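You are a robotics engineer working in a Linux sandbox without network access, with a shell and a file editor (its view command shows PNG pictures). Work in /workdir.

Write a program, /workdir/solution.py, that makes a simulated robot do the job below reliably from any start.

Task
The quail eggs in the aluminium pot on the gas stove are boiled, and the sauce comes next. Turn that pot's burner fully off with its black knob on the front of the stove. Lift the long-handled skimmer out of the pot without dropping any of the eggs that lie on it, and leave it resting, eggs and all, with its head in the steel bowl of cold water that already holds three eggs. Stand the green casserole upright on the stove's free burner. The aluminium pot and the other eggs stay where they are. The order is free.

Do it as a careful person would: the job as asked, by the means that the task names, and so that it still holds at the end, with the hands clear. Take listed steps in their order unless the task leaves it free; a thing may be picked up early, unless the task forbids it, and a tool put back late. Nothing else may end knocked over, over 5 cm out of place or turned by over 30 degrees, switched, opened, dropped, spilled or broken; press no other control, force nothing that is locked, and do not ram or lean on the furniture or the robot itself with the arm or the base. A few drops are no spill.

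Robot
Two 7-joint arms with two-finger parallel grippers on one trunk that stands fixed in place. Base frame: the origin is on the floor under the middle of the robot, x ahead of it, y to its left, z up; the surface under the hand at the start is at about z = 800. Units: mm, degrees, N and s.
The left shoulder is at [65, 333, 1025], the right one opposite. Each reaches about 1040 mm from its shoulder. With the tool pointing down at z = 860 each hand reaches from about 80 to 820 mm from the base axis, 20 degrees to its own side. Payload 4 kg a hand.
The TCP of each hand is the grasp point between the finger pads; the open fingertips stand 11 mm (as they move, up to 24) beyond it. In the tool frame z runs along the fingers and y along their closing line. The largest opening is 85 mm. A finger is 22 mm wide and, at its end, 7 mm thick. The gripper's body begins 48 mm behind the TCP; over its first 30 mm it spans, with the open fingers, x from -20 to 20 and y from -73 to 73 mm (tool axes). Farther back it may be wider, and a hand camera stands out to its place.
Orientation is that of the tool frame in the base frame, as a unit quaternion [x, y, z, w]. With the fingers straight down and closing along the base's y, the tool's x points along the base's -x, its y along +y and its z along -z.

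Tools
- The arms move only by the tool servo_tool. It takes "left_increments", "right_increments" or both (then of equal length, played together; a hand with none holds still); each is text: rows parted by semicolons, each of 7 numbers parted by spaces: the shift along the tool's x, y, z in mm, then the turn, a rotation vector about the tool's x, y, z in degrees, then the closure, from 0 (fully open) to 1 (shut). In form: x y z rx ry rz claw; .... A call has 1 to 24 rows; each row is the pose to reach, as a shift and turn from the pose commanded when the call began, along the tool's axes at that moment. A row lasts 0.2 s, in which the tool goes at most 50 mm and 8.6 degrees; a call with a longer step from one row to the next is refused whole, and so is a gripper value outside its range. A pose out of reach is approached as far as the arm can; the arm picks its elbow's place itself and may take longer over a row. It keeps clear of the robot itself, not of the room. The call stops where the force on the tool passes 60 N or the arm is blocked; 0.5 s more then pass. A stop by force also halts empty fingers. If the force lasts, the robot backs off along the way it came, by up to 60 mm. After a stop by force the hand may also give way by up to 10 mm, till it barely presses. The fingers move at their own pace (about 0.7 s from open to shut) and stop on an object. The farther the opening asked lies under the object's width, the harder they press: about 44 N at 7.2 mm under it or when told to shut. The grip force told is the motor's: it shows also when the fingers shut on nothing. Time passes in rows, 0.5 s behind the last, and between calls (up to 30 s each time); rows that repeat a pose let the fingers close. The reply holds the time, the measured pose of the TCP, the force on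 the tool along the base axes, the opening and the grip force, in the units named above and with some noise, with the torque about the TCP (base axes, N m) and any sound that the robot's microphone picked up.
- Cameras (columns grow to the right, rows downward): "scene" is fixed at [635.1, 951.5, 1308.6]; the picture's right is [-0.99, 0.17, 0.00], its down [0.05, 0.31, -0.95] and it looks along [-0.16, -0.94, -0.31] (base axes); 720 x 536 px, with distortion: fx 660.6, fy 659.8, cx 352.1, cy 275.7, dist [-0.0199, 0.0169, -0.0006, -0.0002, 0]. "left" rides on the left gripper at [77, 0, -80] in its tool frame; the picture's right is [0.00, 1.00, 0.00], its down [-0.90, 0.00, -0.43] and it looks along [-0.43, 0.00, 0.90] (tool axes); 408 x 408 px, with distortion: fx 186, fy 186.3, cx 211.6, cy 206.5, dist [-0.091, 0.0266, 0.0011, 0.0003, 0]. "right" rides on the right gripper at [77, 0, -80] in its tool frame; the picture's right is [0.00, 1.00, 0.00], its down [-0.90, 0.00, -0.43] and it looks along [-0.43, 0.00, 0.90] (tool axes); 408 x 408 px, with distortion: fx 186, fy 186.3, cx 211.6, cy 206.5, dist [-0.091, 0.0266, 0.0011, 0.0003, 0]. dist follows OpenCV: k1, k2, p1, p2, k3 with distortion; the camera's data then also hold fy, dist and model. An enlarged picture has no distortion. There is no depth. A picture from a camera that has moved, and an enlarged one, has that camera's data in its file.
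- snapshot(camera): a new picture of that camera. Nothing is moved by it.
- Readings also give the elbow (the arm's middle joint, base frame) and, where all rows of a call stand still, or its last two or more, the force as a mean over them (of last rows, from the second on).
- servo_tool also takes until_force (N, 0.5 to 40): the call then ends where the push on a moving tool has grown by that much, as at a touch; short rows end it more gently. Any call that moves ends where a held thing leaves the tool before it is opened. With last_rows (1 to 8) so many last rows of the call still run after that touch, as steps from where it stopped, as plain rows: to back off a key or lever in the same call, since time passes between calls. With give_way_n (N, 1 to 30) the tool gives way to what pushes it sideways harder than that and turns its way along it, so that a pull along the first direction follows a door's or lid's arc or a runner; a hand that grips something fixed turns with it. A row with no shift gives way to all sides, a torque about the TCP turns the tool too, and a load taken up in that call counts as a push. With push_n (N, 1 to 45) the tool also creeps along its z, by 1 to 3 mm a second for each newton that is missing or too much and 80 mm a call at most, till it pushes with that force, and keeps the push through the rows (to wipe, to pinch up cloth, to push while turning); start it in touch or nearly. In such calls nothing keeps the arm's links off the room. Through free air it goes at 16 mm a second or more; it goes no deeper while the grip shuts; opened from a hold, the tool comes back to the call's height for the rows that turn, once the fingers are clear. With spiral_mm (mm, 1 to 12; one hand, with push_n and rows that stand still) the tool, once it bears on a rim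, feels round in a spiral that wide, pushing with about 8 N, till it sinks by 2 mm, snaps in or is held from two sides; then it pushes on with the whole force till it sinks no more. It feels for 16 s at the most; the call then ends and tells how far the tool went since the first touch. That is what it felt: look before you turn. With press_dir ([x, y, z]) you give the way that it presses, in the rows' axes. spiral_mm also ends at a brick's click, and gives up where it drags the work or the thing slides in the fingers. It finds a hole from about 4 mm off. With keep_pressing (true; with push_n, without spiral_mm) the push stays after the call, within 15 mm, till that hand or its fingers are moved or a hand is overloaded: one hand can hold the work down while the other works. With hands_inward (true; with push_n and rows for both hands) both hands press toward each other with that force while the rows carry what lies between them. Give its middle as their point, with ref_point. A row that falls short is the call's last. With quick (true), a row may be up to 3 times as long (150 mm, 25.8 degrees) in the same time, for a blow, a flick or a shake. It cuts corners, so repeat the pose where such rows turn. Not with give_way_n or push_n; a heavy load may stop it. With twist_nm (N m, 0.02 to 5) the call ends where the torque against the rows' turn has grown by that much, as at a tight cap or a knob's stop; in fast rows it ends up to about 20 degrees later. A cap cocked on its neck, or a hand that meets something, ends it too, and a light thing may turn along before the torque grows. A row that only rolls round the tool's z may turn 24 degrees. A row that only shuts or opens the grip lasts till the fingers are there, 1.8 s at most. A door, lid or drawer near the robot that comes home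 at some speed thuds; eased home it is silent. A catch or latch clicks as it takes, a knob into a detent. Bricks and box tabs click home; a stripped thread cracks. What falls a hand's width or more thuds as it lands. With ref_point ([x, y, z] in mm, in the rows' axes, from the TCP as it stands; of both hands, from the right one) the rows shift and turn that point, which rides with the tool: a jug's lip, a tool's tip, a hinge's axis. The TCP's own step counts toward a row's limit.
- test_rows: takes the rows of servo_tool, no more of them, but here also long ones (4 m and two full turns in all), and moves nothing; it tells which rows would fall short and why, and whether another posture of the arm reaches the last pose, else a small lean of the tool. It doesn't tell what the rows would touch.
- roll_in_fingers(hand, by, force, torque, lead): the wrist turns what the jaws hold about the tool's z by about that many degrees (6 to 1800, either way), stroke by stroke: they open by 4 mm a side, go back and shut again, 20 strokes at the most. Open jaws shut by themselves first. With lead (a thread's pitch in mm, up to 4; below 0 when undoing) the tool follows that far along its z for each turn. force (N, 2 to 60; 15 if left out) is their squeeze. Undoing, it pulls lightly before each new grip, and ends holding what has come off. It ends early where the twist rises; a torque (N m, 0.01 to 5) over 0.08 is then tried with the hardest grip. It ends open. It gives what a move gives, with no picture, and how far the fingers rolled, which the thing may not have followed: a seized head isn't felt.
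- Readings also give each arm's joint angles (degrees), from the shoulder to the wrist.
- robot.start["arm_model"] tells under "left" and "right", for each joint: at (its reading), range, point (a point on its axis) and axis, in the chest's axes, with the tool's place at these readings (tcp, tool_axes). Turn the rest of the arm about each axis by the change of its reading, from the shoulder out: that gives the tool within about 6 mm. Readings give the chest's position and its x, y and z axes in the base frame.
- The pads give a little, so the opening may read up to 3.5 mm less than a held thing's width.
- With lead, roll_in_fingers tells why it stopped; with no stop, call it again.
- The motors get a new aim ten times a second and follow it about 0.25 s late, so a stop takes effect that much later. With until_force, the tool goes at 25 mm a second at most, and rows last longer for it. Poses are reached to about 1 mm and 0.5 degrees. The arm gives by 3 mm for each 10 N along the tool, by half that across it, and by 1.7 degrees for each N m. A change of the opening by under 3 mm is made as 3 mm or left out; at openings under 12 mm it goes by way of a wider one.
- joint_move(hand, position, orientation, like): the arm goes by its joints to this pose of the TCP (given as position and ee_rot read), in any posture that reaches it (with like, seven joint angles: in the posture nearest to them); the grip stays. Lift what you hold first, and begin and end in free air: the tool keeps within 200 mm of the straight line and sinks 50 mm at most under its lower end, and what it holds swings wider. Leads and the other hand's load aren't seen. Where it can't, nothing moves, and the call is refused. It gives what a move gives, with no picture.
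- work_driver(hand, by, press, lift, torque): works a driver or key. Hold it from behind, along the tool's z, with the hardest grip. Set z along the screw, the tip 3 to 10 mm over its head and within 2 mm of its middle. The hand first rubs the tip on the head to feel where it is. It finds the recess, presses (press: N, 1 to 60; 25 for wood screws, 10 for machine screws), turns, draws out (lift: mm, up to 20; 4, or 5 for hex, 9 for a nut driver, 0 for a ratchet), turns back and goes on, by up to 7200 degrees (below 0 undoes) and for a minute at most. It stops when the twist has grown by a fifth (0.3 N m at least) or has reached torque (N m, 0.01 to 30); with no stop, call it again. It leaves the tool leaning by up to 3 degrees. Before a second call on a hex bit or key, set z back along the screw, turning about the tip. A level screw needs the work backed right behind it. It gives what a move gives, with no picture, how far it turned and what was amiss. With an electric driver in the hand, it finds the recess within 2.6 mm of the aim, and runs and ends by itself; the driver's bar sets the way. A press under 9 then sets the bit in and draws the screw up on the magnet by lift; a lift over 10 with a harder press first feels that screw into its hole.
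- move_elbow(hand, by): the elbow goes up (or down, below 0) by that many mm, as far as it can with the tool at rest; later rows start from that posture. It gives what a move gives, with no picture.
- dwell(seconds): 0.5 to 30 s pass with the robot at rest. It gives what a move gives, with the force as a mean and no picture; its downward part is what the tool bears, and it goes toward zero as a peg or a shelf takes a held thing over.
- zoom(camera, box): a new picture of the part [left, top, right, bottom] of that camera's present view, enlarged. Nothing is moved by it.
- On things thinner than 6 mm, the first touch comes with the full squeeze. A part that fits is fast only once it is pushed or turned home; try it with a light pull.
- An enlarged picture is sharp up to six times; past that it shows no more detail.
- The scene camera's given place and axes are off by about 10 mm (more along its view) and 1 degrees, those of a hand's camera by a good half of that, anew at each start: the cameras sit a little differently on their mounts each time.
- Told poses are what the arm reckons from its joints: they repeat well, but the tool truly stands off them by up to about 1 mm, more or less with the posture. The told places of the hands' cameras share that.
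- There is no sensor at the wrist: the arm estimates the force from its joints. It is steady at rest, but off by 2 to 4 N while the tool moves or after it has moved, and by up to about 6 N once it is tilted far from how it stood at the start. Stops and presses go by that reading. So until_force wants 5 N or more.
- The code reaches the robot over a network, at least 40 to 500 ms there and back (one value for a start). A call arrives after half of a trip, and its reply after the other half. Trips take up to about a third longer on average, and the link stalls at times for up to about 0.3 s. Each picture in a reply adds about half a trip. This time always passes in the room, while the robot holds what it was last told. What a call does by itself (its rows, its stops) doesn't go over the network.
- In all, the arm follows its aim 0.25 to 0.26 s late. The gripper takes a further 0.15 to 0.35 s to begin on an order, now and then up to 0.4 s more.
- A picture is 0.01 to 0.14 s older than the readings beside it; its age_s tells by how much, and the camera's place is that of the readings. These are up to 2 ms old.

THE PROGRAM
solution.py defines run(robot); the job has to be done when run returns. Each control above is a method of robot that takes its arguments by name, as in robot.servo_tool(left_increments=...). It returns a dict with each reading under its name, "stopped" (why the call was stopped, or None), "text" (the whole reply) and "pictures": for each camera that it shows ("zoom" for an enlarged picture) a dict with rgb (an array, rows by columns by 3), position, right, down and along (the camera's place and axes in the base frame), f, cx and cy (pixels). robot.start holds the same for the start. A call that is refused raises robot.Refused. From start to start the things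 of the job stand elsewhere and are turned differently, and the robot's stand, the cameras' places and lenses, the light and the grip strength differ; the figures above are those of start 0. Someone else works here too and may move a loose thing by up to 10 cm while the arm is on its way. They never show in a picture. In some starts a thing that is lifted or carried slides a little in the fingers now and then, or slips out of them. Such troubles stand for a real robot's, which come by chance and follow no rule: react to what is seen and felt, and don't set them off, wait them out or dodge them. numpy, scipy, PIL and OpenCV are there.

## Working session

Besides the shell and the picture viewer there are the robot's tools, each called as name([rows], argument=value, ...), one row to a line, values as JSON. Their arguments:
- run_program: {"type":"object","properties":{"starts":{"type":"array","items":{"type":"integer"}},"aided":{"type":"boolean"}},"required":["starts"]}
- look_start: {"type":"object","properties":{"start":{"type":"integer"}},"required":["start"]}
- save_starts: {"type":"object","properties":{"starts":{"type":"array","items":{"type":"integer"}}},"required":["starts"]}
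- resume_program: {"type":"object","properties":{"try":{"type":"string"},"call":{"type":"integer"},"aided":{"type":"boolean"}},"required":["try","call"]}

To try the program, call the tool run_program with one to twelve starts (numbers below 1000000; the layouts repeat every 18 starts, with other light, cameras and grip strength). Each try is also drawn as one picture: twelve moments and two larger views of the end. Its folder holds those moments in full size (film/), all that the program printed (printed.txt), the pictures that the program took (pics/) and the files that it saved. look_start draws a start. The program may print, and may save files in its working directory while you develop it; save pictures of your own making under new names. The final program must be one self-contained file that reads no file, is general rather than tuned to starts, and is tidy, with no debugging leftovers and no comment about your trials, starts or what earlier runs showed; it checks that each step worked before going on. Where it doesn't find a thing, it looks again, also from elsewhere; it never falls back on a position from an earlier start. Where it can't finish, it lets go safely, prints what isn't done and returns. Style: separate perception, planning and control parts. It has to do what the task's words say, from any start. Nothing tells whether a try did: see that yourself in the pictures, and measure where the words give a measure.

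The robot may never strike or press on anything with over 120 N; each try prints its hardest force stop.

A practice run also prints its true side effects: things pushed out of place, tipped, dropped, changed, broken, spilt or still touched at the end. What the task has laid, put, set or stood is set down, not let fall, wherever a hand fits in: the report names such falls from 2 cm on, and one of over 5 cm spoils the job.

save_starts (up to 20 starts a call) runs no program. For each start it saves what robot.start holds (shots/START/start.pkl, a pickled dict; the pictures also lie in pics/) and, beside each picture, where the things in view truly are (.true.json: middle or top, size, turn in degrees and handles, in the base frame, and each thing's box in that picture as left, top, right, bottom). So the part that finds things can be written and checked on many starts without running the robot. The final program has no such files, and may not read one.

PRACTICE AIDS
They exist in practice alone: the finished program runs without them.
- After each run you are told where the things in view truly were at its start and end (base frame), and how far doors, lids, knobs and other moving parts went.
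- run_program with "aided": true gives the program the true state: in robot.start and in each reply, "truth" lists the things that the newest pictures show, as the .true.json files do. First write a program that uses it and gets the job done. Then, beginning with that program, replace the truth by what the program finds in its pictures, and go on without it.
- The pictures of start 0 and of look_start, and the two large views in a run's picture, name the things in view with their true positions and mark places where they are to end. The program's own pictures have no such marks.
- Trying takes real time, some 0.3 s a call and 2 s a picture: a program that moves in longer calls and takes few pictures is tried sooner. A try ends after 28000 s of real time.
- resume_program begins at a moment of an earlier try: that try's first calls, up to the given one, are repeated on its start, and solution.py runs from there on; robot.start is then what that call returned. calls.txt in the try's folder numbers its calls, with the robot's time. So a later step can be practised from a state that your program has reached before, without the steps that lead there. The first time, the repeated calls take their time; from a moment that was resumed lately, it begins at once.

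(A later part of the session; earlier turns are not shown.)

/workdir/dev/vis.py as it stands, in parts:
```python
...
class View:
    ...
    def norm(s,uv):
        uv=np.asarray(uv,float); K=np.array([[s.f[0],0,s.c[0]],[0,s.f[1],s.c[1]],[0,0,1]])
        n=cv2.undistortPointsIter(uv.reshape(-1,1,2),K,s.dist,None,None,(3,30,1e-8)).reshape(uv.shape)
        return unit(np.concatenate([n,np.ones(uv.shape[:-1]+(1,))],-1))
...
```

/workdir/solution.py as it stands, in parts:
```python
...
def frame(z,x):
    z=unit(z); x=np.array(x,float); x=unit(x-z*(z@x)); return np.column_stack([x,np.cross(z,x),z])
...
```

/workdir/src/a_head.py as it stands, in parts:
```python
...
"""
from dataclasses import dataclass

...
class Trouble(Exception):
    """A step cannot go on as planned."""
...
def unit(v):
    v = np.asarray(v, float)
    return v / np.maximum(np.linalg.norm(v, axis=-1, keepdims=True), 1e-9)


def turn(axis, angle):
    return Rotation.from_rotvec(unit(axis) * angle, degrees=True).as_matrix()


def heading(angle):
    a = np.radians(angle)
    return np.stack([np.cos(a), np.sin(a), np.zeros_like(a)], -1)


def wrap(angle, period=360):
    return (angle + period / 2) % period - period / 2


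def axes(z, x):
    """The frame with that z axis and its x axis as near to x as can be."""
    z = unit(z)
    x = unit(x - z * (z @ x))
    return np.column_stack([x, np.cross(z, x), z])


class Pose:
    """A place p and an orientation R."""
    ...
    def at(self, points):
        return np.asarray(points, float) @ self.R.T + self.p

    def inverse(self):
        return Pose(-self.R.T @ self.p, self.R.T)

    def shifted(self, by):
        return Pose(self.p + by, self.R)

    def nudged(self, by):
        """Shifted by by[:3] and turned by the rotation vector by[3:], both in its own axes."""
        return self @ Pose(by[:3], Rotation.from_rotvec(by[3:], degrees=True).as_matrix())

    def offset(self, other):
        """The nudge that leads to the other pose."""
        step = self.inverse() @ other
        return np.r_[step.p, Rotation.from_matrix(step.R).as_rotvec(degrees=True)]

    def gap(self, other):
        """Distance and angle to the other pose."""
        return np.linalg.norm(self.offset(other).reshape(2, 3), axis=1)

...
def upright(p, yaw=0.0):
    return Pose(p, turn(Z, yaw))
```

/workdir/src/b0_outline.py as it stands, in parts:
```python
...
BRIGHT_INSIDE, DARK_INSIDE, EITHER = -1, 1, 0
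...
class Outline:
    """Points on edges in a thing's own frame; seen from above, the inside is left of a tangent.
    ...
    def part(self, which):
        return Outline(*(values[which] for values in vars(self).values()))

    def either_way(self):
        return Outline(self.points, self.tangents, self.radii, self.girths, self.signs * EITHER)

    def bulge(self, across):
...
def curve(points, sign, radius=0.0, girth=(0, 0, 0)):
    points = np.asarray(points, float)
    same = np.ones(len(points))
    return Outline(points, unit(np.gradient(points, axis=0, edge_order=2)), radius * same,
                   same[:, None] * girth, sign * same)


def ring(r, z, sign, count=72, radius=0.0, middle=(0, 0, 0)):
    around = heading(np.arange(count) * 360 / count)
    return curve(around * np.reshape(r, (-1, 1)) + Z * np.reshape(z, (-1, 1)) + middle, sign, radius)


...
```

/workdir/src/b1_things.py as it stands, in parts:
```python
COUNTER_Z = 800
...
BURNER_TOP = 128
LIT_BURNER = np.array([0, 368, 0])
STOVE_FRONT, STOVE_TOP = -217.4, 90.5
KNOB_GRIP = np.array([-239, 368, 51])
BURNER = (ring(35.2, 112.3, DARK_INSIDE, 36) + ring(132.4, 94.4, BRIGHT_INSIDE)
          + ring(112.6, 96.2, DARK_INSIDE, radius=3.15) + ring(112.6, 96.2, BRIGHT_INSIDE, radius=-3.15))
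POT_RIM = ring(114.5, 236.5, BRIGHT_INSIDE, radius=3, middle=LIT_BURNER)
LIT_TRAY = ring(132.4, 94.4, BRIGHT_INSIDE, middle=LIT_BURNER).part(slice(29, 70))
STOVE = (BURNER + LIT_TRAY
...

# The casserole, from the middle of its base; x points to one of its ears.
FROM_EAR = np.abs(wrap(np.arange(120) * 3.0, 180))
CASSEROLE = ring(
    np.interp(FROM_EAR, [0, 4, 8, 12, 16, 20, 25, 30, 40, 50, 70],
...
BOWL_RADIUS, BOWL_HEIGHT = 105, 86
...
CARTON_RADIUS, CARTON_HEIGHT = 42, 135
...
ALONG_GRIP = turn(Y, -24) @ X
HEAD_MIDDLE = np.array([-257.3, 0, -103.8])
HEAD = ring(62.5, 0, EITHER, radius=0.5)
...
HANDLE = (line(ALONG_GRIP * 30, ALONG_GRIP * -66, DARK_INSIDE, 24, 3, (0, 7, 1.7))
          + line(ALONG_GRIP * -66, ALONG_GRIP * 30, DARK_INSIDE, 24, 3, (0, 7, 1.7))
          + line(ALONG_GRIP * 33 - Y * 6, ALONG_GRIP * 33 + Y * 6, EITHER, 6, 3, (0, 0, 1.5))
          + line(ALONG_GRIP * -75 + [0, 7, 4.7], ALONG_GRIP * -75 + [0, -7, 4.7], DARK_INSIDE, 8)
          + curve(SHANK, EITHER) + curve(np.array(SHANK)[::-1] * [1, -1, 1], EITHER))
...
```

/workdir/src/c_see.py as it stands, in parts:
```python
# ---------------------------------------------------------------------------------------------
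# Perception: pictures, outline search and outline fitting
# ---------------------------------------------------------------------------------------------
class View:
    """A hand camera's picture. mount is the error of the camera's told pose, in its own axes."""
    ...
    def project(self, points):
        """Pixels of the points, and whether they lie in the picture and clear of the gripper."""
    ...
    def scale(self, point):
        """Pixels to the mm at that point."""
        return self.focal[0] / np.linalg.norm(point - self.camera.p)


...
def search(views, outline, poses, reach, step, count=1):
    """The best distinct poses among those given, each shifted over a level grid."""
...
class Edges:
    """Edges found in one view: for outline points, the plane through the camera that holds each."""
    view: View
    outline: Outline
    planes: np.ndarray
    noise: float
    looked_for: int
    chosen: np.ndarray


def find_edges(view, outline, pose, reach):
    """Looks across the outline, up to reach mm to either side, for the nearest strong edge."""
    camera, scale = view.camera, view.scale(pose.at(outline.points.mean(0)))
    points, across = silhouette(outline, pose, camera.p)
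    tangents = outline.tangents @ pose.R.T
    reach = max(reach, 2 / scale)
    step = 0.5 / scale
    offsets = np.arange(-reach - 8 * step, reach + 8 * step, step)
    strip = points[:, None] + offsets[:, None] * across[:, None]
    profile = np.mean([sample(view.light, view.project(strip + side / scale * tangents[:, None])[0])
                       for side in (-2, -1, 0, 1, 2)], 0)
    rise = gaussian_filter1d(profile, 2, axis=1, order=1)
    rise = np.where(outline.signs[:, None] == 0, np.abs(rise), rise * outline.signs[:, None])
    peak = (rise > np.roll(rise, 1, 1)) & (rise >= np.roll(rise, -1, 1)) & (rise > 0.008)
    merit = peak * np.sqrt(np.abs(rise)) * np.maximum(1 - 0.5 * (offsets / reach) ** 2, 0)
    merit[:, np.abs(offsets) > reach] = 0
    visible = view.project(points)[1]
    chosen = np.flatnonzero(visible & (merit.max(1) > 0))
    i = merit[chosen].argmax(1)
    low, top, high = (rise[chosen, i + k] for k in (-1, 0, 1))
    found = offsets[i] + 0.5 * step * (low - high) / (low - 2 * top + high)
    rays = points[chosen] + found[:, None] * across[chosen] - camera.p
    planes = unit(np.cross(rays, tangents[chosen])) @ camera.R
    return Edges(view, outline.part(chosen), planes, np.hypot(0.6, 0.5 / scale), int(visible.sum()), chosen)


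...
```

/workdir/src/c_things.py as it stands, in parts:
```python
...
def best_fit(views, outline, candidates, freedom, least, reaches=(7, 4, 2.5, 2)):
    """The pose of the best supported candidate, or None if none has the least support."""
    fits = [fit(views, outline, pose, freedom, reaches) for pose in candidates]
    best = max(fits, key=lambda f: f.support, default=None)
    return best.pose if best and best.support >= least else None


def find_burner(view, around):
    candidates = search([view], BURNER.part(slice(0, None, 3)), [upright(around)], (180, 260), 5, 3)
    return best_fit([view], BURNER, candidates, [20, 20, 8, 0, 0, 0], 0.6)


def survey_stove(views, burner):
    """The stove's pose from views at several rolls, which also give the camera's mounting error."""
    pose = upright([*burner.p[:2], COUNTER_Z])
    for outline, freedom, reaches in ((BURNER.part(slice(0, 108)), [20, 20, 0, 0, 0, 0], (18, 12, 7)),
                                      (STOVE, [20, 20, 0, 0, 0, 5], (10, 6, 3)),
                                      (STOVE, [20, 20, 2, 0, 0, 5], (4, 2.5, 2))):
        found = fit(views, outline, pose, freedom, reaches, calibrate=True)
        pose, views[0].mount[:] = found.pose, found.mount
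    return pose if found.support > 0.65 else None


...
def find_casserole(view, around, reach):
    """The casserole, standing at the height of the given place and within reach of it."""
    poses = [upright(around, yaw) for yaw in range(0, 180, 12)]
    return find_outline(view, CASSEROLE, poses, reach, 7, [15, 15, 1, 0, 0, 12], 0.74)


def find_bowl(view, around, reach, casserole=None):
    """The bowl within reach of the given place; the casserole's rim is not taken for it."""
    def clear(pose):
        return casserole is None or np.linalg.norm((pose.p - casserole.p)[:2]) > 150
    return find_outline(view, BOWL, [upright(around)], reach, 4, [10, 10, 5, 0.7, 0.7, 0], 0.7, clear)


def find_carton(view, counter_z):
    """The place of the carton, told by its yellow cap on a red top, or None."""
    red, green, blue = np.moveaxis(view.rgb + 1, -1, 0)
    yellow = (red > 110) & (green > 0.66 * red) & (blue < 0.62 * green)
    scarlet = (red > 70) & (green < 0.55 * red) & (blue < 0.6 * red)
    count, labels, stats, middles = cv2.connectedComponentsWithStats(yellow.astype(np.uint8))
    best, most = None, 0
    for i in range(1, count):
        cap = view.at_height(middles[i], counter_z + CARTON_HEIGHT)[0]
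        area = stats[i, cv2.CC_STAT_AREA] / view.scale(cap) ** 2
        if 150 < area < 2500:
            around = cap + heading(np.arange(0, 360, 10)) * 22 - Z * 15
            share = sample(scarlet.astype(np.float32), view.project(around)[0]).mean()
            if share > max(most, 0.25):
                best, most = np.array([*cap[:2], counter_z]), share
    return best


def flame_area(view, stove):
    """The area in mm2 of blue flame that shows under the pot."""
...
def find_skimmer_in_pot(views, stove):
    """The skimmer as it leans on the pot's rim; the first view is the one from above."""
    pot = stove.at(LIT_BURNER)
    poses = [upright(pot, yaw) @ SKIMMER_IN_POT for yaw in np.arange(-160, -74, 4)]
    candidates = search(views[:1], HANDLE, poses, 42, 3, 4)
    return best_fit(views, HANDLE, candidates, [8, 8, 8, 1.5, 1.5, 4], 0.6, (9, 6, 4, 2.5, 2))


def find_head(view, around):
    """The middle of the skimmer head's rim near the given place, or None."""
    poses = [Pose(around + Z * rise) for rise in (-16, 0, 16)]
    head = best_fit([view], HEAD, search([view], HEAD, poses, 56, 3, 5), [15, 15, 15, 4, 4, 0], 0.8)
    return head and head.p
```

```bash
cd /workdir; cat >> src/c_things.py <<'E'
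def find_laid_skimmer(view, released):
    """The skimmer after it has settled from the pose in which it was let go."""
    outline = HANDLE + HEAD.shifted(HEAD_MIDDLE)
    poses = [released @ Pose([0, 0, 0], turn(Y, -pitch)) for pitch in (0, 2, 4, 6, 8)]
    candidates = search([view], outline, poses, 30, 3, 3)
    return best_fit([view], outline, candidates, [10, 10, 10, 4, 4, 4], 0.55)


E
python - <<'E'
s=open('/workdir/src/b0_outline.py').read()
s=s.replace('''    def either_way(self):
        return Outline(self.points, self.tangents, self.radii, self.girths, self.signs * EITHER)
''','''    def shifted(self, by):
        return replace(self, points=self.points + by)

    def either_way(self):
        return replace(self, signs=np.full_like(self.signs, EITHER))
''')
s=s.replace('''def ring(r, z, sign, count=72, radius=0.0, middle=(0, 0, 0)):
    around = heading(np.arange(count) * 360 / count)
    return curve(around * np.reshape(r, (-1, 1)) + Z * np.reshape(z, (-1, 1)) + middle, sign, radius)''','''def ring(r, z, sign, count=72, radius=0.0):
    around = heading(np.arange(count) * 360 / count)
    return curve(around * np.reshape(r, (-1, 1)) + Z * np.reshape(z, (-1, 1)), sign, radius)''')
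open('/workdir/src/b0_outline.py','w').write(s)
s=open('/workdir/src/a_head.py').read()
s=s.replace("from dataclasses import dataclass","from dataclasses import dataclass, replace")
open('/workdir/src/a_head.py','w').write(s)
s=open('/workdir/src/b1_things.py').read()
s=s.replace('''POT_RIM = ring(114.5, 236.5, BRIGHT_INSIDE, radius=3, middle=LIT_BURNER)
LIT_TRAY = ring(132.4, 94.4, BRIGHT_INSIDE, middle=LIT_BURNER).part(slice(29, 70))''','''LIT_TRAY = ring(132.4, 94.4, BRIGHT_INSIDE).shifted(LIT_BURNER).part(slice(29, 70))''')
s=s.replace('''KNOB_GRIP = np.array([-239, 368, 51])''','''KNOB_GRIP = np.array([-239, 368, 51])
FREE_KNOB, KNOB_RADIUS, KNOB_TOP = np.array([-228, 0, 0]), 22, 70''')
s=s.replace('''# The casserole, from the middle of its base; x points to one of its ears.
''','''# The casserole, from the middle of its base; x points to one of its ears.
CASSEROLE_RADIUS, CASSEROLE_HEIGHT = 158, 131
''')
open('/workdir/src/b1_things.py','w').write(s)
s=open('/workdir/src/c_see.py').read()
s=s.replace("    chosen: np.ndarray\n","").replace("int(visible.sum()), chosen)","int(visible.sum()))")
open('/workdir/src/c_see.py','w').write(s)
E
cat > src/d_plan.py <<'E'
# ---------------------------------------------------------------------------------------------
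# Planning: where the cameras and the hands go
# ---------------------------------------------------------------------------------------------

DOWN = axes(-Z, -X)
SAFE_Z = 1180
RIGHT_SHOULDER = np.array([65, -333, 1025])
WRIST = np.array([0, 0, -310])
HOME = {"left": (Pose([420, 480, SAFE_Z], turn(Z, 50) @ DOWN), [-22, 10, 0, 76, 0, 94, 152]),
        "right": (Pose([420, -60, SAFE_Z], DOWN), [38, 12, 0, 72, 0, 96, 142])}


def gaze(eye, target, down):
    """A camera at the eye that looks at the target, with its picture's down turned that way."""
    along = unit(np.subtract(target, eye))
    return Pose(eye, axes(along, np.cross(down, along)))


# Camera poses in the stove's frame.
BURNER_GAZES = [gaze([-300, 0, 380], [0, 0, 100], X),
                gaze([-140, -20, 460], [-40, -60, 100], -Y),
                gaze([-50, -20, 400], [0, 0, 100], -X)]
KNOB_GAZE = gaze([-330, 60, 360], [-240, 368, 70], -Z)
SKIMMER_GAZES = [gaze([-110, 150, 570], [-40, 230, 200], -X),
                 gaze([-60, 40, 530], [-50, 230, 250], -X)]


def bowl_gaze(place):
    return gaze(place + [0, 280, 430], place + Z * BOWL_HEIGHT, -Z)


def backed(tool, by):
    return tool @ Pose(-Z * by)


def subdivide(poses, step, angle):
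    """Rows that lead from the first pose through the others in steps of at most that size."""
    rows = []
    for start, end in zip(poses, poses[1:]):
        count = max(1, int(np.ceil((start.gap(end) / [step, angle]).max())))
        rows += [start.nudged(start.offset(end) * k / count) for k in range(1, count + 1)]
    return rows


@dataclass
class Post:
    """An obstacle, taken for an upright cylinder."""
    place: np.ndarray
    radius: float
    height: float


def clearance(tool, opening, stove, posts):
    """The least gap between a hand, taken for a row of balls, and the stove or the posts."""
    balls = [(0, side * (opening / 2 + out), z, radius) for side in (-1, 1)
             for out, z, radius in ((2, 6, 11), (6, -15, 14), (14, -38, 18), (18, -62, 22))]
    balls += [(77, 0, -85, 32)] + [(0, 0, z, 50) for z in range(-110, -311, -50)]
    balls = np.array(balls)
    points = tool.at(balls[:, :3])
    local = stove.inverse().at(points)
    gaps = [(STOVE_FRONT - local[:, 0], local[:, 2] - STOVE_TOP)]
    for post in [*posts, Post(stove.at(FREE_KNOB), KNOB_RADIUS, KNOB_TOP)]:
        apart = points - post.place
        gaps.append((np.hypot(*apart.T[:2]) - post.radius, apart[:, 2] - post.height))
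    return (np.linalg.norm(np.maximum(gaps, 0), axis=1) - balls[:, 3]).min()


def knob_pose(stove, aside=0, above=0, twist=0):
    return stove @ Pose(KNOB_GRIP, turn(X, twist)) @ Pose([0, aside, 6 + above], DOWN)


def room_for_knob(stove, bowl):
    """The shift of the bowl that lets the fingers down past its rim to the knob, or None."""
    middle = (stove.inverse().at(bowl.p) - KNOB_GRIP) * [1, 1, 0]
    away = middle - np.clip(middle, [-11, -32, 0], [11, 40, 0])
    lacking = BOWL_RADIUS - np.linalg.norm(away)
    return stove.R @ unit(away) * (lacking + 10) if lacking > 0 else None


def bowl_drag(bowl, shift):
    """Poses for shut fingers: inside the bowl's rim, and having drawn it along by the shift."""
    way = unit(shift)
    tips = Pose(bowl.p + way * 78 + Z * (BOWL_HEIGHT - 20), axes(way * 0.36 - Z, np.cross(Z, way)))
    inside = backed(tips, 24)
    return inside, inside.shifted(way * 12 + shift)


RIM_OPENING, RIM_STANDOFF = 50, 70


def rim_grasp(place, side):
    """The pinch on the casserole's wall, on the side with that bearing from its middle."""
    out = heading(side)
    return Pose(place + out * 106 + Z * 96, axes(-out * 0.45 - Z, np.cross(Z, out)))


def rim_approach(place, side):
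    grasp = rim_grasp(place, side)
    standoff = backed(grasp, RIM_STANDOFF)
    return standoff.shifted(Z * 70), standoff, grasp


def rim_sides(casserole, stove, posts):
    """The sides to pinch the casserole on, the best first: off its ears, roomy, easy to reach."""
    costs = {}
    for side in range(-190, 61, 5):
        off_ear = abs(wrap(side - casserole.yaw, 180))
        poses = rim_approach(casserole.p, side)
        room = min(clearance(pose, RIM_OPENING, stove, posts) for pose in poses)
        wrist = poses[-1].at(WRIST) - RIGHT_SHOULDER
        if off_ear >= 45 and room > 0 and np.linalg.norm(wrist) < 720:
            costs[side] = (((90 - off_ear) / 22) ** 2 + (max(22 - room, 0) / 7) ** 2
                           + (max(360 - np.hypot(*wrist[:2]), 0) / 60) ** 2)
    return sorted(costs, key=costs.get)


def casserole_route(place, side, stove):
    """Poses from lifting the casserole to standing it on the burner, held from the front."""
    goal = stove.at(Z * BURNER_TOP)
    raised = np.array([*place[:2], goal[2] + 57])
    front = stove.yaw - 180
    stations = [(place + Z * min(100, raised[2] - place[2]), side), (raised, min(side, -60)),
                (goal + stove.R @ [-20, -60, 57], front), (goal + Z * 40, front), (goal, front)]
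    route = [rim_grasp(place + Z * 40, side), rim_grasp(*stations[0])]
    for (start, first), (end, last) in zip(stations, stations[1:]):
        shares = np.linspace(0, 1, int(abs(last - first) / 17) + 2)[1:]
        route += [rim_grasp(start + (end - start) * k, first + (last - first) * k) for k in shares]
    return route


HANDLE_GRASP = Pose([0, 0, 0], axes(-ALONG_GRIP, Y))
HANDLE_OPENING, HANDLE_STANDOFF = 45, 110
SKIMMER_LIFT, HOVER_HEIGHT = 115, 150


def skimmer_hold(head, bearing, pitch=0):
    """The tool's pose with the skimmer's head there and its handle that way, pitched down."""
    return Pose(head, turn(Z, bearing) @ turn(Y, pitch)) @ Pose(-HEAD_MIDDLE) @ HANDLE_GRASP


def skimmer_carry(tool, place, bearing):
    """Level poses that start and stop gently, from the tool's pose to right over the place."""
    held = tool @ HANDLE_GRASP.inverse()
    start, first = held.at(HEAD_MIDDLE), held.yaw
    way = (place - start) * [1, 1, 0]
    shares = np.linspace(0, 1, int(np.clip(np.linalg.norm(way) / 16, 6, 24)) + 1)[1:]
    return [skimmer_hold(start + way * k, first + wrap(bearing - first) * k)
            for k in shares ** 2 * (3 - 2 * shares)]


def skimmer_descent(place, bearing):
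    """Poses from hovering over the bowl to having the head in it and the shank just over its rim."""
    return [skimmer_hold(place - heading(bearing) * beyond + Z * height, bearing, pitch)
            for beyond, height, pitch in ((0, HOVER_HEIGHT, 0), (17, 95, 9), (18, 79, 12))]


def handle_bearing(place, stove, posts):
    """The way for the handle to point from the bowl, so that the hand has room; None if none."""
    easiest = np.degrees(np.arcsin((400 - place[0]) / 590)) - 90
    costs = {}
    for bearing in easiest + np.arange(-40, 41, 5):
        release = skimmer_descent(place, bearing)[-1]
        room = min(clearance(backed(release, by), RIM_OPENING, stove, posts) for by in (0, 40, 80))
        if room > 0:
            costs[bearing] = abs(bearing - easiest) - 2 * min(room, 25)
    return min(costs, key=costs.get, default=None)


E
cat > src/e_ctl.py <<'E'
# ---------------------------------------------------------------------------------------------
# Control: one arm with its gripper and its camera
# ---------------------------------------------------------------------------------------------

FULL_OPENING = 85


class Arm:
    def __init__(self, robot, hand):
        self.robot, self.hand = robot, hand
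        self.opening = FULL_OPENING
        self.trail = []
        self.read(robot.start)
        self.mount = np.zeros(6)
        self.lens = View(robot.start["pictures"][hand], self.mount, self.width)
        self.camera = self.pose.inverse() @ self.lens.told

    def read(self, reply):
        self.pose = Pose(reply[f"{self.hand}_position"],
                         Rotation.from_quat(reply[f"{self.hand}_ee_rot"]).as_matrix())
        self.width = reply[f"{self.hand}_gripper_width"]
        return reply

    @property
    def holding(self):
        return bool(self.trail) and self.width > 2.5

    def look(self):
        picture = self.robot.snapshot(camera=self.hand)["pictures"][self.hand]
        return View(picture, self.mount, self.width)

    def zoom(self, point, radius):
        """An enlarged view of what lies within that radius of the point."""
        ahead = self.lens.told.at((self.pose @ self.camera).inverse().at(point))
        size = np.array(self.lens.light.shape[::-1])
        half = int(min(radius * self.lens.scale(ahead), size.min() / 2))
        middle = np.clip(self.lens.project(ahead)[0], half, size - half).astype(int)
        reply = self.robot.zoom(camera=self.hand, box=np.r_[middle - half, middle + half].tolist())
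        return View(reply["pictures"]["zoom"], self.mount, self.width)

    def increments(self, poses):
        closure = 1 - self.opening / FULL_OPENING
        rows = (" ".join(f"{v:.3f}" for v in [*self.pose.offset(pose), closure]) for pose in poses)
        return {f"{self.hand}_increments": ";".join(rows)}

    def reaches(self, poses):
        return "every row is in reach" in self.robot.test_rows(**self.increments(poses))["text"]

    def follow(self, *poses, step=35, angle=6, **stop):
        """Moves through the poses, and tells whether it got to the last one."""
        rows = subdivide([self.pose, *poses], step, angle)
        for first in range(0, len(rows), 24):
            batch = rows[first:first + 24]
            reply = self.read(self.robot.servo_tool(**self.increments(batch), **stop))
            if self.trail:
                done = np.argmin([self.pose.gap(row) @ [1, 5] for row in batch])
                self.trail += batch[:done + 1]
            if reply["stopped"] or np.any(self.pose.gap(batch[-1]) > [12, 6]):
                return False
        return True

    def move(self, *poses, **pace):
        arrived = self.follow(*poses, **pace)
        if self.trail and not self.holding:
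            raise Trouble(f"it slipped out of the {self.hand} hand")
        if not arrived:
            raise Trouble(f"the {self.hand} hand did not get through")

    def swing(self, pose, like=None):
        """Goes to a pose by the joints, in free air."""
        self.read(self.robot.joint_move(
            hand=self.hand, position=pose.p.tolist(),
            orientation=Rotation.from_matrix(pose.R).as_quat().tolist(), **({"like": like} if like else {})))

    def aim(self, camera):
        """Brings the camera to that pose, or as near to it as the arm reaches."""
        self.follow(camera @ self.camera.inverse())

    def raise_elbow(self):
        self.read(self.robot.move_elbow(hand=self.hand, by=200))

    def grip(self, *openings):
        for self.opening in openings:
            self.read(self.robot.servo_tool(**self.increments([self.pose])))

    def take(self, thinnest, thickest):
        """Shuts the fingers on a thing that is about that thick."""
        self.grip(0)
        if not thinnest <= self.width <= thickest:
            raise Trouble(f"the {self.hand} hand did not get a proper hold")
        self.trail = [self.pose]

    def set_down(self, pose):
        """Lowers the held thing to where it stands with the tool at about that pose."""
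        for _ in range(3):
            self.follow(pose.shifted(-Z * 6), step=3, angle=1, until_force=6)
            if self.pose.p[2] < pose.p[2] + 8:
                break

    def release(self):
        self.trail = []
        self.grip(*(opening for opening in (20, 35, RIM_OPENING) if opening > self.width))

    def put_back(self):
        """Carries the held thing back the way it came, and sets it down where it was taken."""
        taken = self.trail[0]
        self.follow(*(pose for pose in self.trail[::-1] if pose.gap(taken)[0] > 25), step=15, angle=4)
        self.set_down(taken)

    def withdraw(self, by):
        """Backs off along the fingers and rises clear of everything on the counter."""
        self.follow(backed(self.pose, by), step=12)
        self.follow(self.pose.shifted(Z * max(SAFE_Z - self.pose.p[2], 0)))
        self.opening = FULL_OPENING

    def go_home(self):
        self.swing(*HOME[self.hand])
        self.grip(FULL_OPENING)

    def recover(self):
        """Lets go safely, whatever the hand was doing, and goes home."""
        if self.holding:
            self.put_back()
        self.release()
        self.withdraw(80 if self.pose.p[2] < SAFE_Z - 20 else 0)
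        self.go_home()


E
cat > src/f_job.py <<'E'
# ---------------------------------------------------------------------------------------------
# The job
# ---------------------------------------------------------------------------------------------

ATTEMPTS = 4


class Job:
    def __init__(self, robot):
        self.robot = robot
        self.left, self.right = Arm(robot, "left"), Arm(robot, "right")
        self.stove = self.bowl = self.casserole = self.carton = None
        self.skimmer_laid = False

    def attempt(self, step):
        """Runs a step till it has worked; gives the last trouble if it never does, else None."""
        for _ in range(ATTEMPTS):
            try:
                step()
                return None
            except (Trouble, self.robot.Refused) as trouble:
                reason = str(trouble)
            for arm in (self.left, self.right):
                try:
                    arm.recover()
                except self.robot.Refused:
                    pass
        return reason

    def posts(self, *names):
        """Those of the named things that have been seen, as obstacles."""
        sizes = {"bowl": (BOWL_RADIUS, BOWL_HEIGHT), "carton": (CARTON_RADIUS, CARTON_HEIGHT),
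                 "casserole": (CASSEROLE_RADIUS, CASSEROLE_HEIGHT)}
        return [Post(getattr(self, name).p, *sizes[name]) for name in names if getattr(self, name)]

    def counter_views(self):
        """Views over the counter from one place after another, each with the point under the hand."""
        for aside in (0, -170, 130):
            self.right.follow(HOME["right"][0].shifted(Y * aside))
            yield self.right.look(), np.array([*self.right.pose.p[:2], COUNTER_Z])

    def find_stove(self):
        right = self.right
        self.left.go_home()
        right.go_home()
        burners = (find_burner(view, under + [370, -100, 0]) for view, under in self.counter_views())
        burner = next(filter(None, burners), None)
        if not burner:
            raise Trouble("the free burner was not seen")
        rough, views = upright([*burner.p[:2], COUNTER_Z]), []
        for camera in BURNER_GAZES:
            right.aim(rough @ camera)
            views.append(right.look())
        right.aim(rough @ BURNER_GAZES[1])
        right.aim(rough @ KNOB_GAZE)
        views.append(right.zoom(rough.at(KNOB_GRIP + Z * 20), 160))
        self.stove = survey_stove(views, rough)
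        if not self.stove:
            raise Trouble("the stove was not made out")

    def turn_burner_off(self):
        """One finger pushes the knob's bar down; then both press it upright, against its stop."""
        left, right, stove = self.left, self.right, self.stove
        right.aim(stove @ KNOB_GAZE)
        left.opening = 36
        left.move(knob_pose(stove, 6, 200))
        self.clear_knob()
        left.move(knob_pose(stove, 6, 64), step=20)
        left.move(knob_pose(stove, 6), step=4, until_force=14)
        left.opening = 22
        left.move(knob_pose(stove), step=2)
        left.grip(6)
        left.move(knob_pose(stove, twist=2), angle=1)
        left.move(knob_pose(stove), angle=1)
        pressed_upright = 8 < left.width < 13
        left.grip(30)
        left.withdraw(80)
        left.go_home()
        if not pressed_upright or flame_area(right.look(), stove) > 20:
            raise Trouble("the knob did not reach its off stop")

    def clear_knob(self):
        """Draws the bowl back a little if its rim would be in the fingers' way."""
        left, stove = self.left, self.stove
        around = stove.at(LIT_BURNER - X * 400)
        for _ in range(3):
            self.bowl = (find_bowl(self.right.look(), around, (150, 260))
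                         or find_bowl(left.look(), around, (150, 260)))
            shift = room_for_knob(stove, self.bowl) if self.bowl else None
            if shift is None:
                return
            inside, drawn = bowl_drag(self.bowl, shift)
            before, opening, left.opening = left.pose, left.opening, 0
            left.move(backed(inside, 120), backed(inside, 50))
            left.move(inside, step=5, until_force=10)
            left.move(drawn, step=2, until_force=25)
            left.move(drawn.shifted(-unit(shift) * 8), step=3)
            left.move(backed(left.pose, 120), step=15)
            left.opening = opening
            left.move(before)
        raise Trouble("the bowl is in the way of the knob")

    def locate_casserole(self):
        """Looks for the casserole on the burner and on the counter, and notes what is around it."""
        self.right.withdraw(0)
        self.right.go_home()
        for view, under in self.counter_views():
            self.casserole = (find_casserole(view, under + [-50, -90, 0], (180, 340))
                              or find_casserole(view, self.stove.at(Z * BURNER_TOP), 110))
            if self.casserole:
                self.bowl = find_bowl(view, under + [-50, 150, 0], (180, 380), self.casserole) or self.bowl
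                self.carton = find_carton(view) or self.carton
                return
        raise Trouble("the casserole was not seen")

    def casserole_is_on_burner(self):
        return np.linalg.norm(self.casserole.p - self.stove.at(Z * BURNER_TOP)) < 18

    def reach_casserole(self):
        """Brings the open fingers to the casserole's wall, following it if it has been moved."""
        right = self.right
        right.opening = RIM_OPENING
        for _ in range(4):
            planned = self.casserole
            sides = (side for side in rim_sides(planned, self.stove, self.posts("bowl", "carton"))
                     if right.reaches([*rim_approach(planned.p, side),
                                       *casserole_route(planned.p, side, self.stove)]))
            side = next(sides, None)
            if side is None:
                raise Trouble("no side of the casserole can be reached")
            above, standoff, _ = rim_approach(planned.p, side)
            right.move(above, standoff)
            self.casserole = find_casserole(right.look(), planned.p, 120)
            if not self.casserole:
                raise Trouble("the casserole was lost from sight")
            if (np.linalg.norm(self.casserole.p - planned.p) < 8
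                    and abs(wrap(self.casserole.yaw - planned.yaw, 180)) < 8):
                right.move(*rim_approach(self.casserole.p, side)[1:], step=6, until_force=12)
                return side
            right.move(above)
        raise Trouble("the casserole does not keep still")

    def move_casserole(self):
        right = self.right
        self.locate_casserole()
        if self.casserole_is_on_burner():
            return
        side = self.reach_casserole()
        lifted, *way, standing = casserole_route(self.casserole.p, side, self.stove)
        right.take(3.5, 16)
        right.move(lifted, step=6)
        right.move(*way, step=18, angle=5)
        right.set_down(standing)
        right.release()
        right.follow(backed(right.pose, 110), step=12)
        self.casserole = find_casserole(right.look(), self.stove.at(Z * BURNER_TOP), 110)
        if not self.casserole or not self.casserole_is_on_burner():
            raise Trouble("the casserole does not stand on the middle of the burner")
        right.withdraw(60)

    def watch_bowl(self):
        """Aims the left camera at the bowl."""
        places = [self.bowl.p] if self.bowl else []
        for place in places + [np.array([370, y, COUNTER_Z]) for y in (250, 400, 50)]:
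            self.left.aim(bowl_gaze(place))
            bowl = find_bowl(self.left.look(), place, 200, self.casserole)
            if bowl:
                self.bowl = bowl
                self.left.aim(bowl_gaze(bowl.p))
                return
        raise Trouble("the bowl was not seen")

    def follow_bowl(self):
        bowl = find_bowl(self.left.look(), self.bowl.p, 130, self.casserole)
        if not bowl:
            raise Trouble("the bowl was lost from sight")
        self.bowl = bowl
        bearing = handle_bearing(bowl.p, self.stove, self.posts("carton", "casserole"))
        if bearing is None:
            raise Trouble("there is no room for the skimmer's handle")
        return bearing

    def take_skimmer(self):
        """Pinches the end of the skimmer's grip from above and below, with the hand behind it."""
        right, stove, views = self.right, self.stove, []
        right.aim(stove @ BURNER_GAZES[1])
        for camera in SKIMMER_GAZES:
            right.aim(stove @ camera)
            views.append(right.zoom(stove.at([-60, 230, 260]), 170))
        skimmer = find_skimmer_in_pot(views, stove)
        if not skimmer:
            raise Trouble("the skimmer was not seen in the pot")
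        grasp = upright(skimmer.p, skimmer.yaw) @ HANDLE_GRASP
        right.opening = HANDLE_OPENING
        right.move(backed(grasp, HANDLE_STANDOFF))
        right.raise_elbow()
        again = find_skimmer_in_pot([right.zoom(skimmer.at(ALONG_GRIP * -30), 100)], stove)
        if not again or abs(skimmer.offset(again)[1]) > 13:
            raise Trouble("the skimmer is no longer where it was seen")
        right.move(backed(grasp, 60), step=12)
        right.move(grasp, step=5, until_force=10)
        right.grip(20)
        right.take(8, 14)
        right.move(grasp.shifted(Z * 20), step=3)
        right.move(grasp.shifted(Z * SKIMMER_LIFT), step=8)

    def lower_skimmer(self):
        """Carries the head over the bowl and down into it, steering by the left camera."""
        left, right = self.left, self.right
        for _ in range(4):
            bearing = self.follow_bowl()
            place = self.bowl.p
            right.move(*skimmer_carry(right.pose, place, bearing), step=45)
            if np.linalg.norm((find_bowl(left.look(), place, 130) or self.bowl).p - place) > 15:
                continue
            high = right.pose
            hover = skimmer_descent(place, bearing)[0]
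            right.move(hover, step=12)
            view = left.zoom(place + Z * 110, 150)
            bowl, head = find_bowl(view, place, 20), find_head(view, place + Z * HOVER_HEIGHT)
            if bowl:
                error = 0 if head is None else head - bowl.p - Z * HOVER_HEIGHT
                descent = [pose.shifted(-error) for pose in skimmer_descent(place, bearing)]
                right.move(descent[0], step=4)
                right.follow(*descent[1:], step=3, angle=0.6, until_force=8)
                if right.holding and right.pose.gap(descent[-1])[0] < 15:
                    return
            right.move(hover, high, step=8, angle=1)
        raise Trouble("the skimmer's head could not be lowered into the bowl")

    def move_skimmer(self):
        left, right = self.left, self.right
        self.watch_bowl()
        if not self.skimmer_laid:
            self.follow_bowl()
            self.take_skimmer()
            self.lower_skimmer()
            self.skimmer_laid = right.pose @ HANDLE_GRASP.inverse()
            right.release()
            right.withdraw(80)
        skimmer = find_laid_skimmer(left.zoom(self.skimmer_laid.at(HEAD_MIDDLE / 2), 230), self.skimmer_laid)
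        head = skimmer.at(HEAD_MIDDLE) - self.bowl.p if skimmer else None
        if head is None or np.hypot(*head[:2]) > 45 or head[2] > BOWL_HEIGHT + 5:
            raise Trouble("the skimmer's head is not seen lying in the bowl")
        left.withdraw(0)


def run(robot):
    job = Job(robot)
    trouble = job.attempt(job.find_stove)
    if trouble:
        print(f"Nothing is done: {trouble}.")
        return
    for step, aim in ((job.turn_burner_off, "turning the burner off"),
                      (job.move_casserole, "standing the casserole on the free burner"),
                      (job.move_skimmer, "laying the skimmer in the bowl")):
        trouble = job.attempt(step)
        print(f"Not done: {aim} ({trouble})." if trouble else f"Done: {aim}.")
E
python - <<'E'
s=open('/workdir/src/c_things.py').read()
s=s.replace("def find_carton(view, counter_z):\n    \"\"\"The place of the carton, told by its yellow cap on a red top, or None.\"\"\"","def find_carton(view):\n    \"\"\"The carton, told by its yellow cap on a red top, or None.\"\"\"")
s=s.replace("counter_z + CARTON_HEIGHT","COUNTER_Z + CARTON_HEIGHT").replace("np.array([*cap[:2], counter_z]), share","upright([*cap[:2], COUNTER_Z]), share")
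s=s.replace('''def survey_stove(views, burner):
    """The stove's pose from views at several rolls, which also give the camera's mounting error."""
    pose = upright([*burner.p[:2], COUNTER_Z])
''','''def survey_stove(views, pose):
    """The stove's pose from views at several rolls, which also give the camera's mounting error."""
''')
open('/workdir/src/c_things.py','w').write(s)
E
cat > dev/spy.py <<'E'


# ======================= dev only =======================
import sys, pickle, time, traceback
_log=None; _n=[0]
def P(*a):
    print(*a,file=_log); _log.flush()
def _s(x):
    if isinstance(x,Pose): return 'P(%s y%.0f t%.0f)'%(np.round(x.p,1).tolist(),x.yaw,x.tilt)
    if isinstance(x,np.ndarray): return str(np.round(x,1).tolist())
    if isinstance(x,float): return '%.1f'%x
    if isinstance(x,list): return str(x[:6])
    return str(x)
class Spy:
    def __init__(s,r): s.r=r; s.start=r.start; s.Refused=r.Refused; s.T={}; s.see(r.start,'start',{})
    def see(s,r,name,kw):
        h='left' if 'left_increments' in kw or kw.get('hand')=='left' else 'right'
        if name in('snapshot','zoom'):
            pic=r['pictures']['zoom' if name=='zoom' else kw['camera']]
            pickle.dump((pic,r.get('truth')),open('p%03d.pkl'%_n[0],'wb')); cv2.imwrite('p%03d.jpg'%_n[0],pic['rgb'][:,:,::-1]); P(_n[0],name,kw)
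        elif name=='test_rows': P(_n[0],name,r['text'][:130])
        else: P(_n[0],name[:5],h[0],'t',r.get('t'),r[h+'_position'],'F',r[h+'_force'],'w',r[h+'_gripper_width'],round(r[h+'_grasp_force']),'J',[round(j) for j in r[h+'_joint angles']],kw.get('until_force',''),'STOP '+r['stopped'] if r['stopped'] else '')
        for t in r.get('truth',[]):
            if t['name'] in('skimmer','steel bowl','green casserole','single cream carton','aluminium pot','left burner knob','right burner'):
                o=s.T.get(t['name']); s.T[t['name']]=t
                key=lambda t:[t.get(k) for k in('centre','top','yaw','tilt','now') if k in t]
                if not o or key(o)!=key(t): P('      #',t['name'],key(t))
        extra=[l for l in r['text'].split('\n') if not l.startswith(('left_','right_','chest','t:','truth','stopped'))]
        if extra and name in('servo_tool','joint_move'): P('      TEXT',extra)
    def __getattr__(s,name):
        def f(**kw):
            try: r=getattr(s.r,name)(**kw)
            except s.Refused as e: P('REFUSED',name,e); raise
            _n[0]+=1; s.see(r,name,kw); return r
        return f
_sup=[]
def _wrap(name):
    g=globals()[name]
    def f(*a,**k):
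        _sup.clear(); t=time.process_time(); r=g(*a,**k); P('   >',name,_s(r),sorted(_sup,reverse=True)[:3],'%.1fs'%(time.process_time()-t)); return r
    globals()[name]=f
_fit=fit
def fit(*a,**k):
    f=_fit(*a,**k); _sup.append(round(float(f.support),2)); return f
for _k in 'find_burner survey_stove find_casserole find_bowl find_carton flame_area find_skimmer_in_pot find_head find_laid_skimmer room_for_knob rim_sides handle_bearing'.split(): _wrap(_k)
_T=Trouble.__init__
def _ti(s,*a): _T(s,*a); P('!! TROUBLE',*a); print('trouble:',*a)
Trouble.__init__=_ti
_run=run
def run(robot):
    global _log
    _log=open('dbg.txt','w'); _run(Spy(robot))
E
cat > dev/b.sh <<'E'
cd /workdir; if [ "$1" = final ]; then cat src/*.py > solution.py; else cat src/*.py dev/spy.py $1 > solution.py; fi; python -c "import runpy; runpy.run_path('solution.py')" && wc -l solution.py
E
sh dev/b.sh
```

```text
1076 solution.py
```

run_program(starts=[11], aided=true)

```text
start 11: the program ran to its end; ended at 327 s after 255 calls; force stops 0; side effects: none; picture: runs/014_start11/film.png
truly, at the start (base frame, mm): left burner knob middle [539.0, 250.0, 851.0], turned to 100.0 degrees (shut 0.0, open 160.0); skimmer middle [735.0, 163.0, 1042.0], turned -121.0 degrees; steel bowl middle [418.0, 305.0, 843.0], turned -7.0 degrees; green casserole middle [316.0, -153.0, 865.0], turned 102.0 degrees; right burner top [765.0, -118.0, 928.0], turned -90.0 degrees; right burner knob middle [539.0, -118.0, 851.0], turned to 0.0 degrees (shut 0.0, open 160.0); lid middle [510.0, -350.0, 931.0], turned -100.0 degrees; single cream carton middle [510.0, -350.0, 866.0], turned -100.0 degrees
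truly, at the end (base frame, mm): left burner knob middle [539.0, 250.0, 851.0], turned to 0.0 degrees (shut 0.0, open 160.0); skimmer middle [429.0, 214.0, 896.0], turned -78.0 degrees; steel bowl middle [405.0, 309.0, 843.0], turned -7.0 degrees; green casserole middle [316.0, -153.0, 865.0], turned 102.0 degrees; right burner top [765.0, -118.0, 928.0], turned -90.0 degrees; right burner knob middle [539.0, -118.0, 851.0], turned to 0.0 degrees (shut 0.0, open 160.0); quail egg middle [392.0, 357.0, 853.0], turned 79.0 degrees; quail egg middle [421.0, 355.0, 853.0], turned 3.0 degrees; quail egg middle [368.0, 345.0, 859.0], turned 94.0 degrees; quail egg middle [430.0, 331.0, 848.0], turned 169.0 degrees; quail egg middle [395.0, 327.0, 848.0], turned -1.0 degrees; quail egg middle [369.0, 314.0, 855.0], turned 100.0 degrees; quail egg middle [423.0, 302.0, 850.0], turned -107.0 degrees; quail egg middle [394.0, 301.0, 849.0], turned 150.0 degrees; burner cap middle [765.0, -118.0, 908.0], turned -90.0 degrees; pan support middle [772.0, -128.0, 910.0], turned -54.0 degrees
truly, parts that move: left burner knob turns from 0 (shut) to 160 (open) degrees: 100 at the start, -0 to 100 on the way, 0 at the end; right burner knob turns from 0 (shut) to 160 (open) degrees: 0 at the start, 0 to 0 on the way, 0 at the end
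Done: turning the burner off.
trouble: no side of the casserole can be reached
trouble: no side of the casserole can be reached
trouble: no side of the casserole can be reached
trouble: no side of the casserole can be reached
Not done: standing the casserole on the free burner (no side of the casserole can be reached).
Done: laying the skimmer in the bowl.
```

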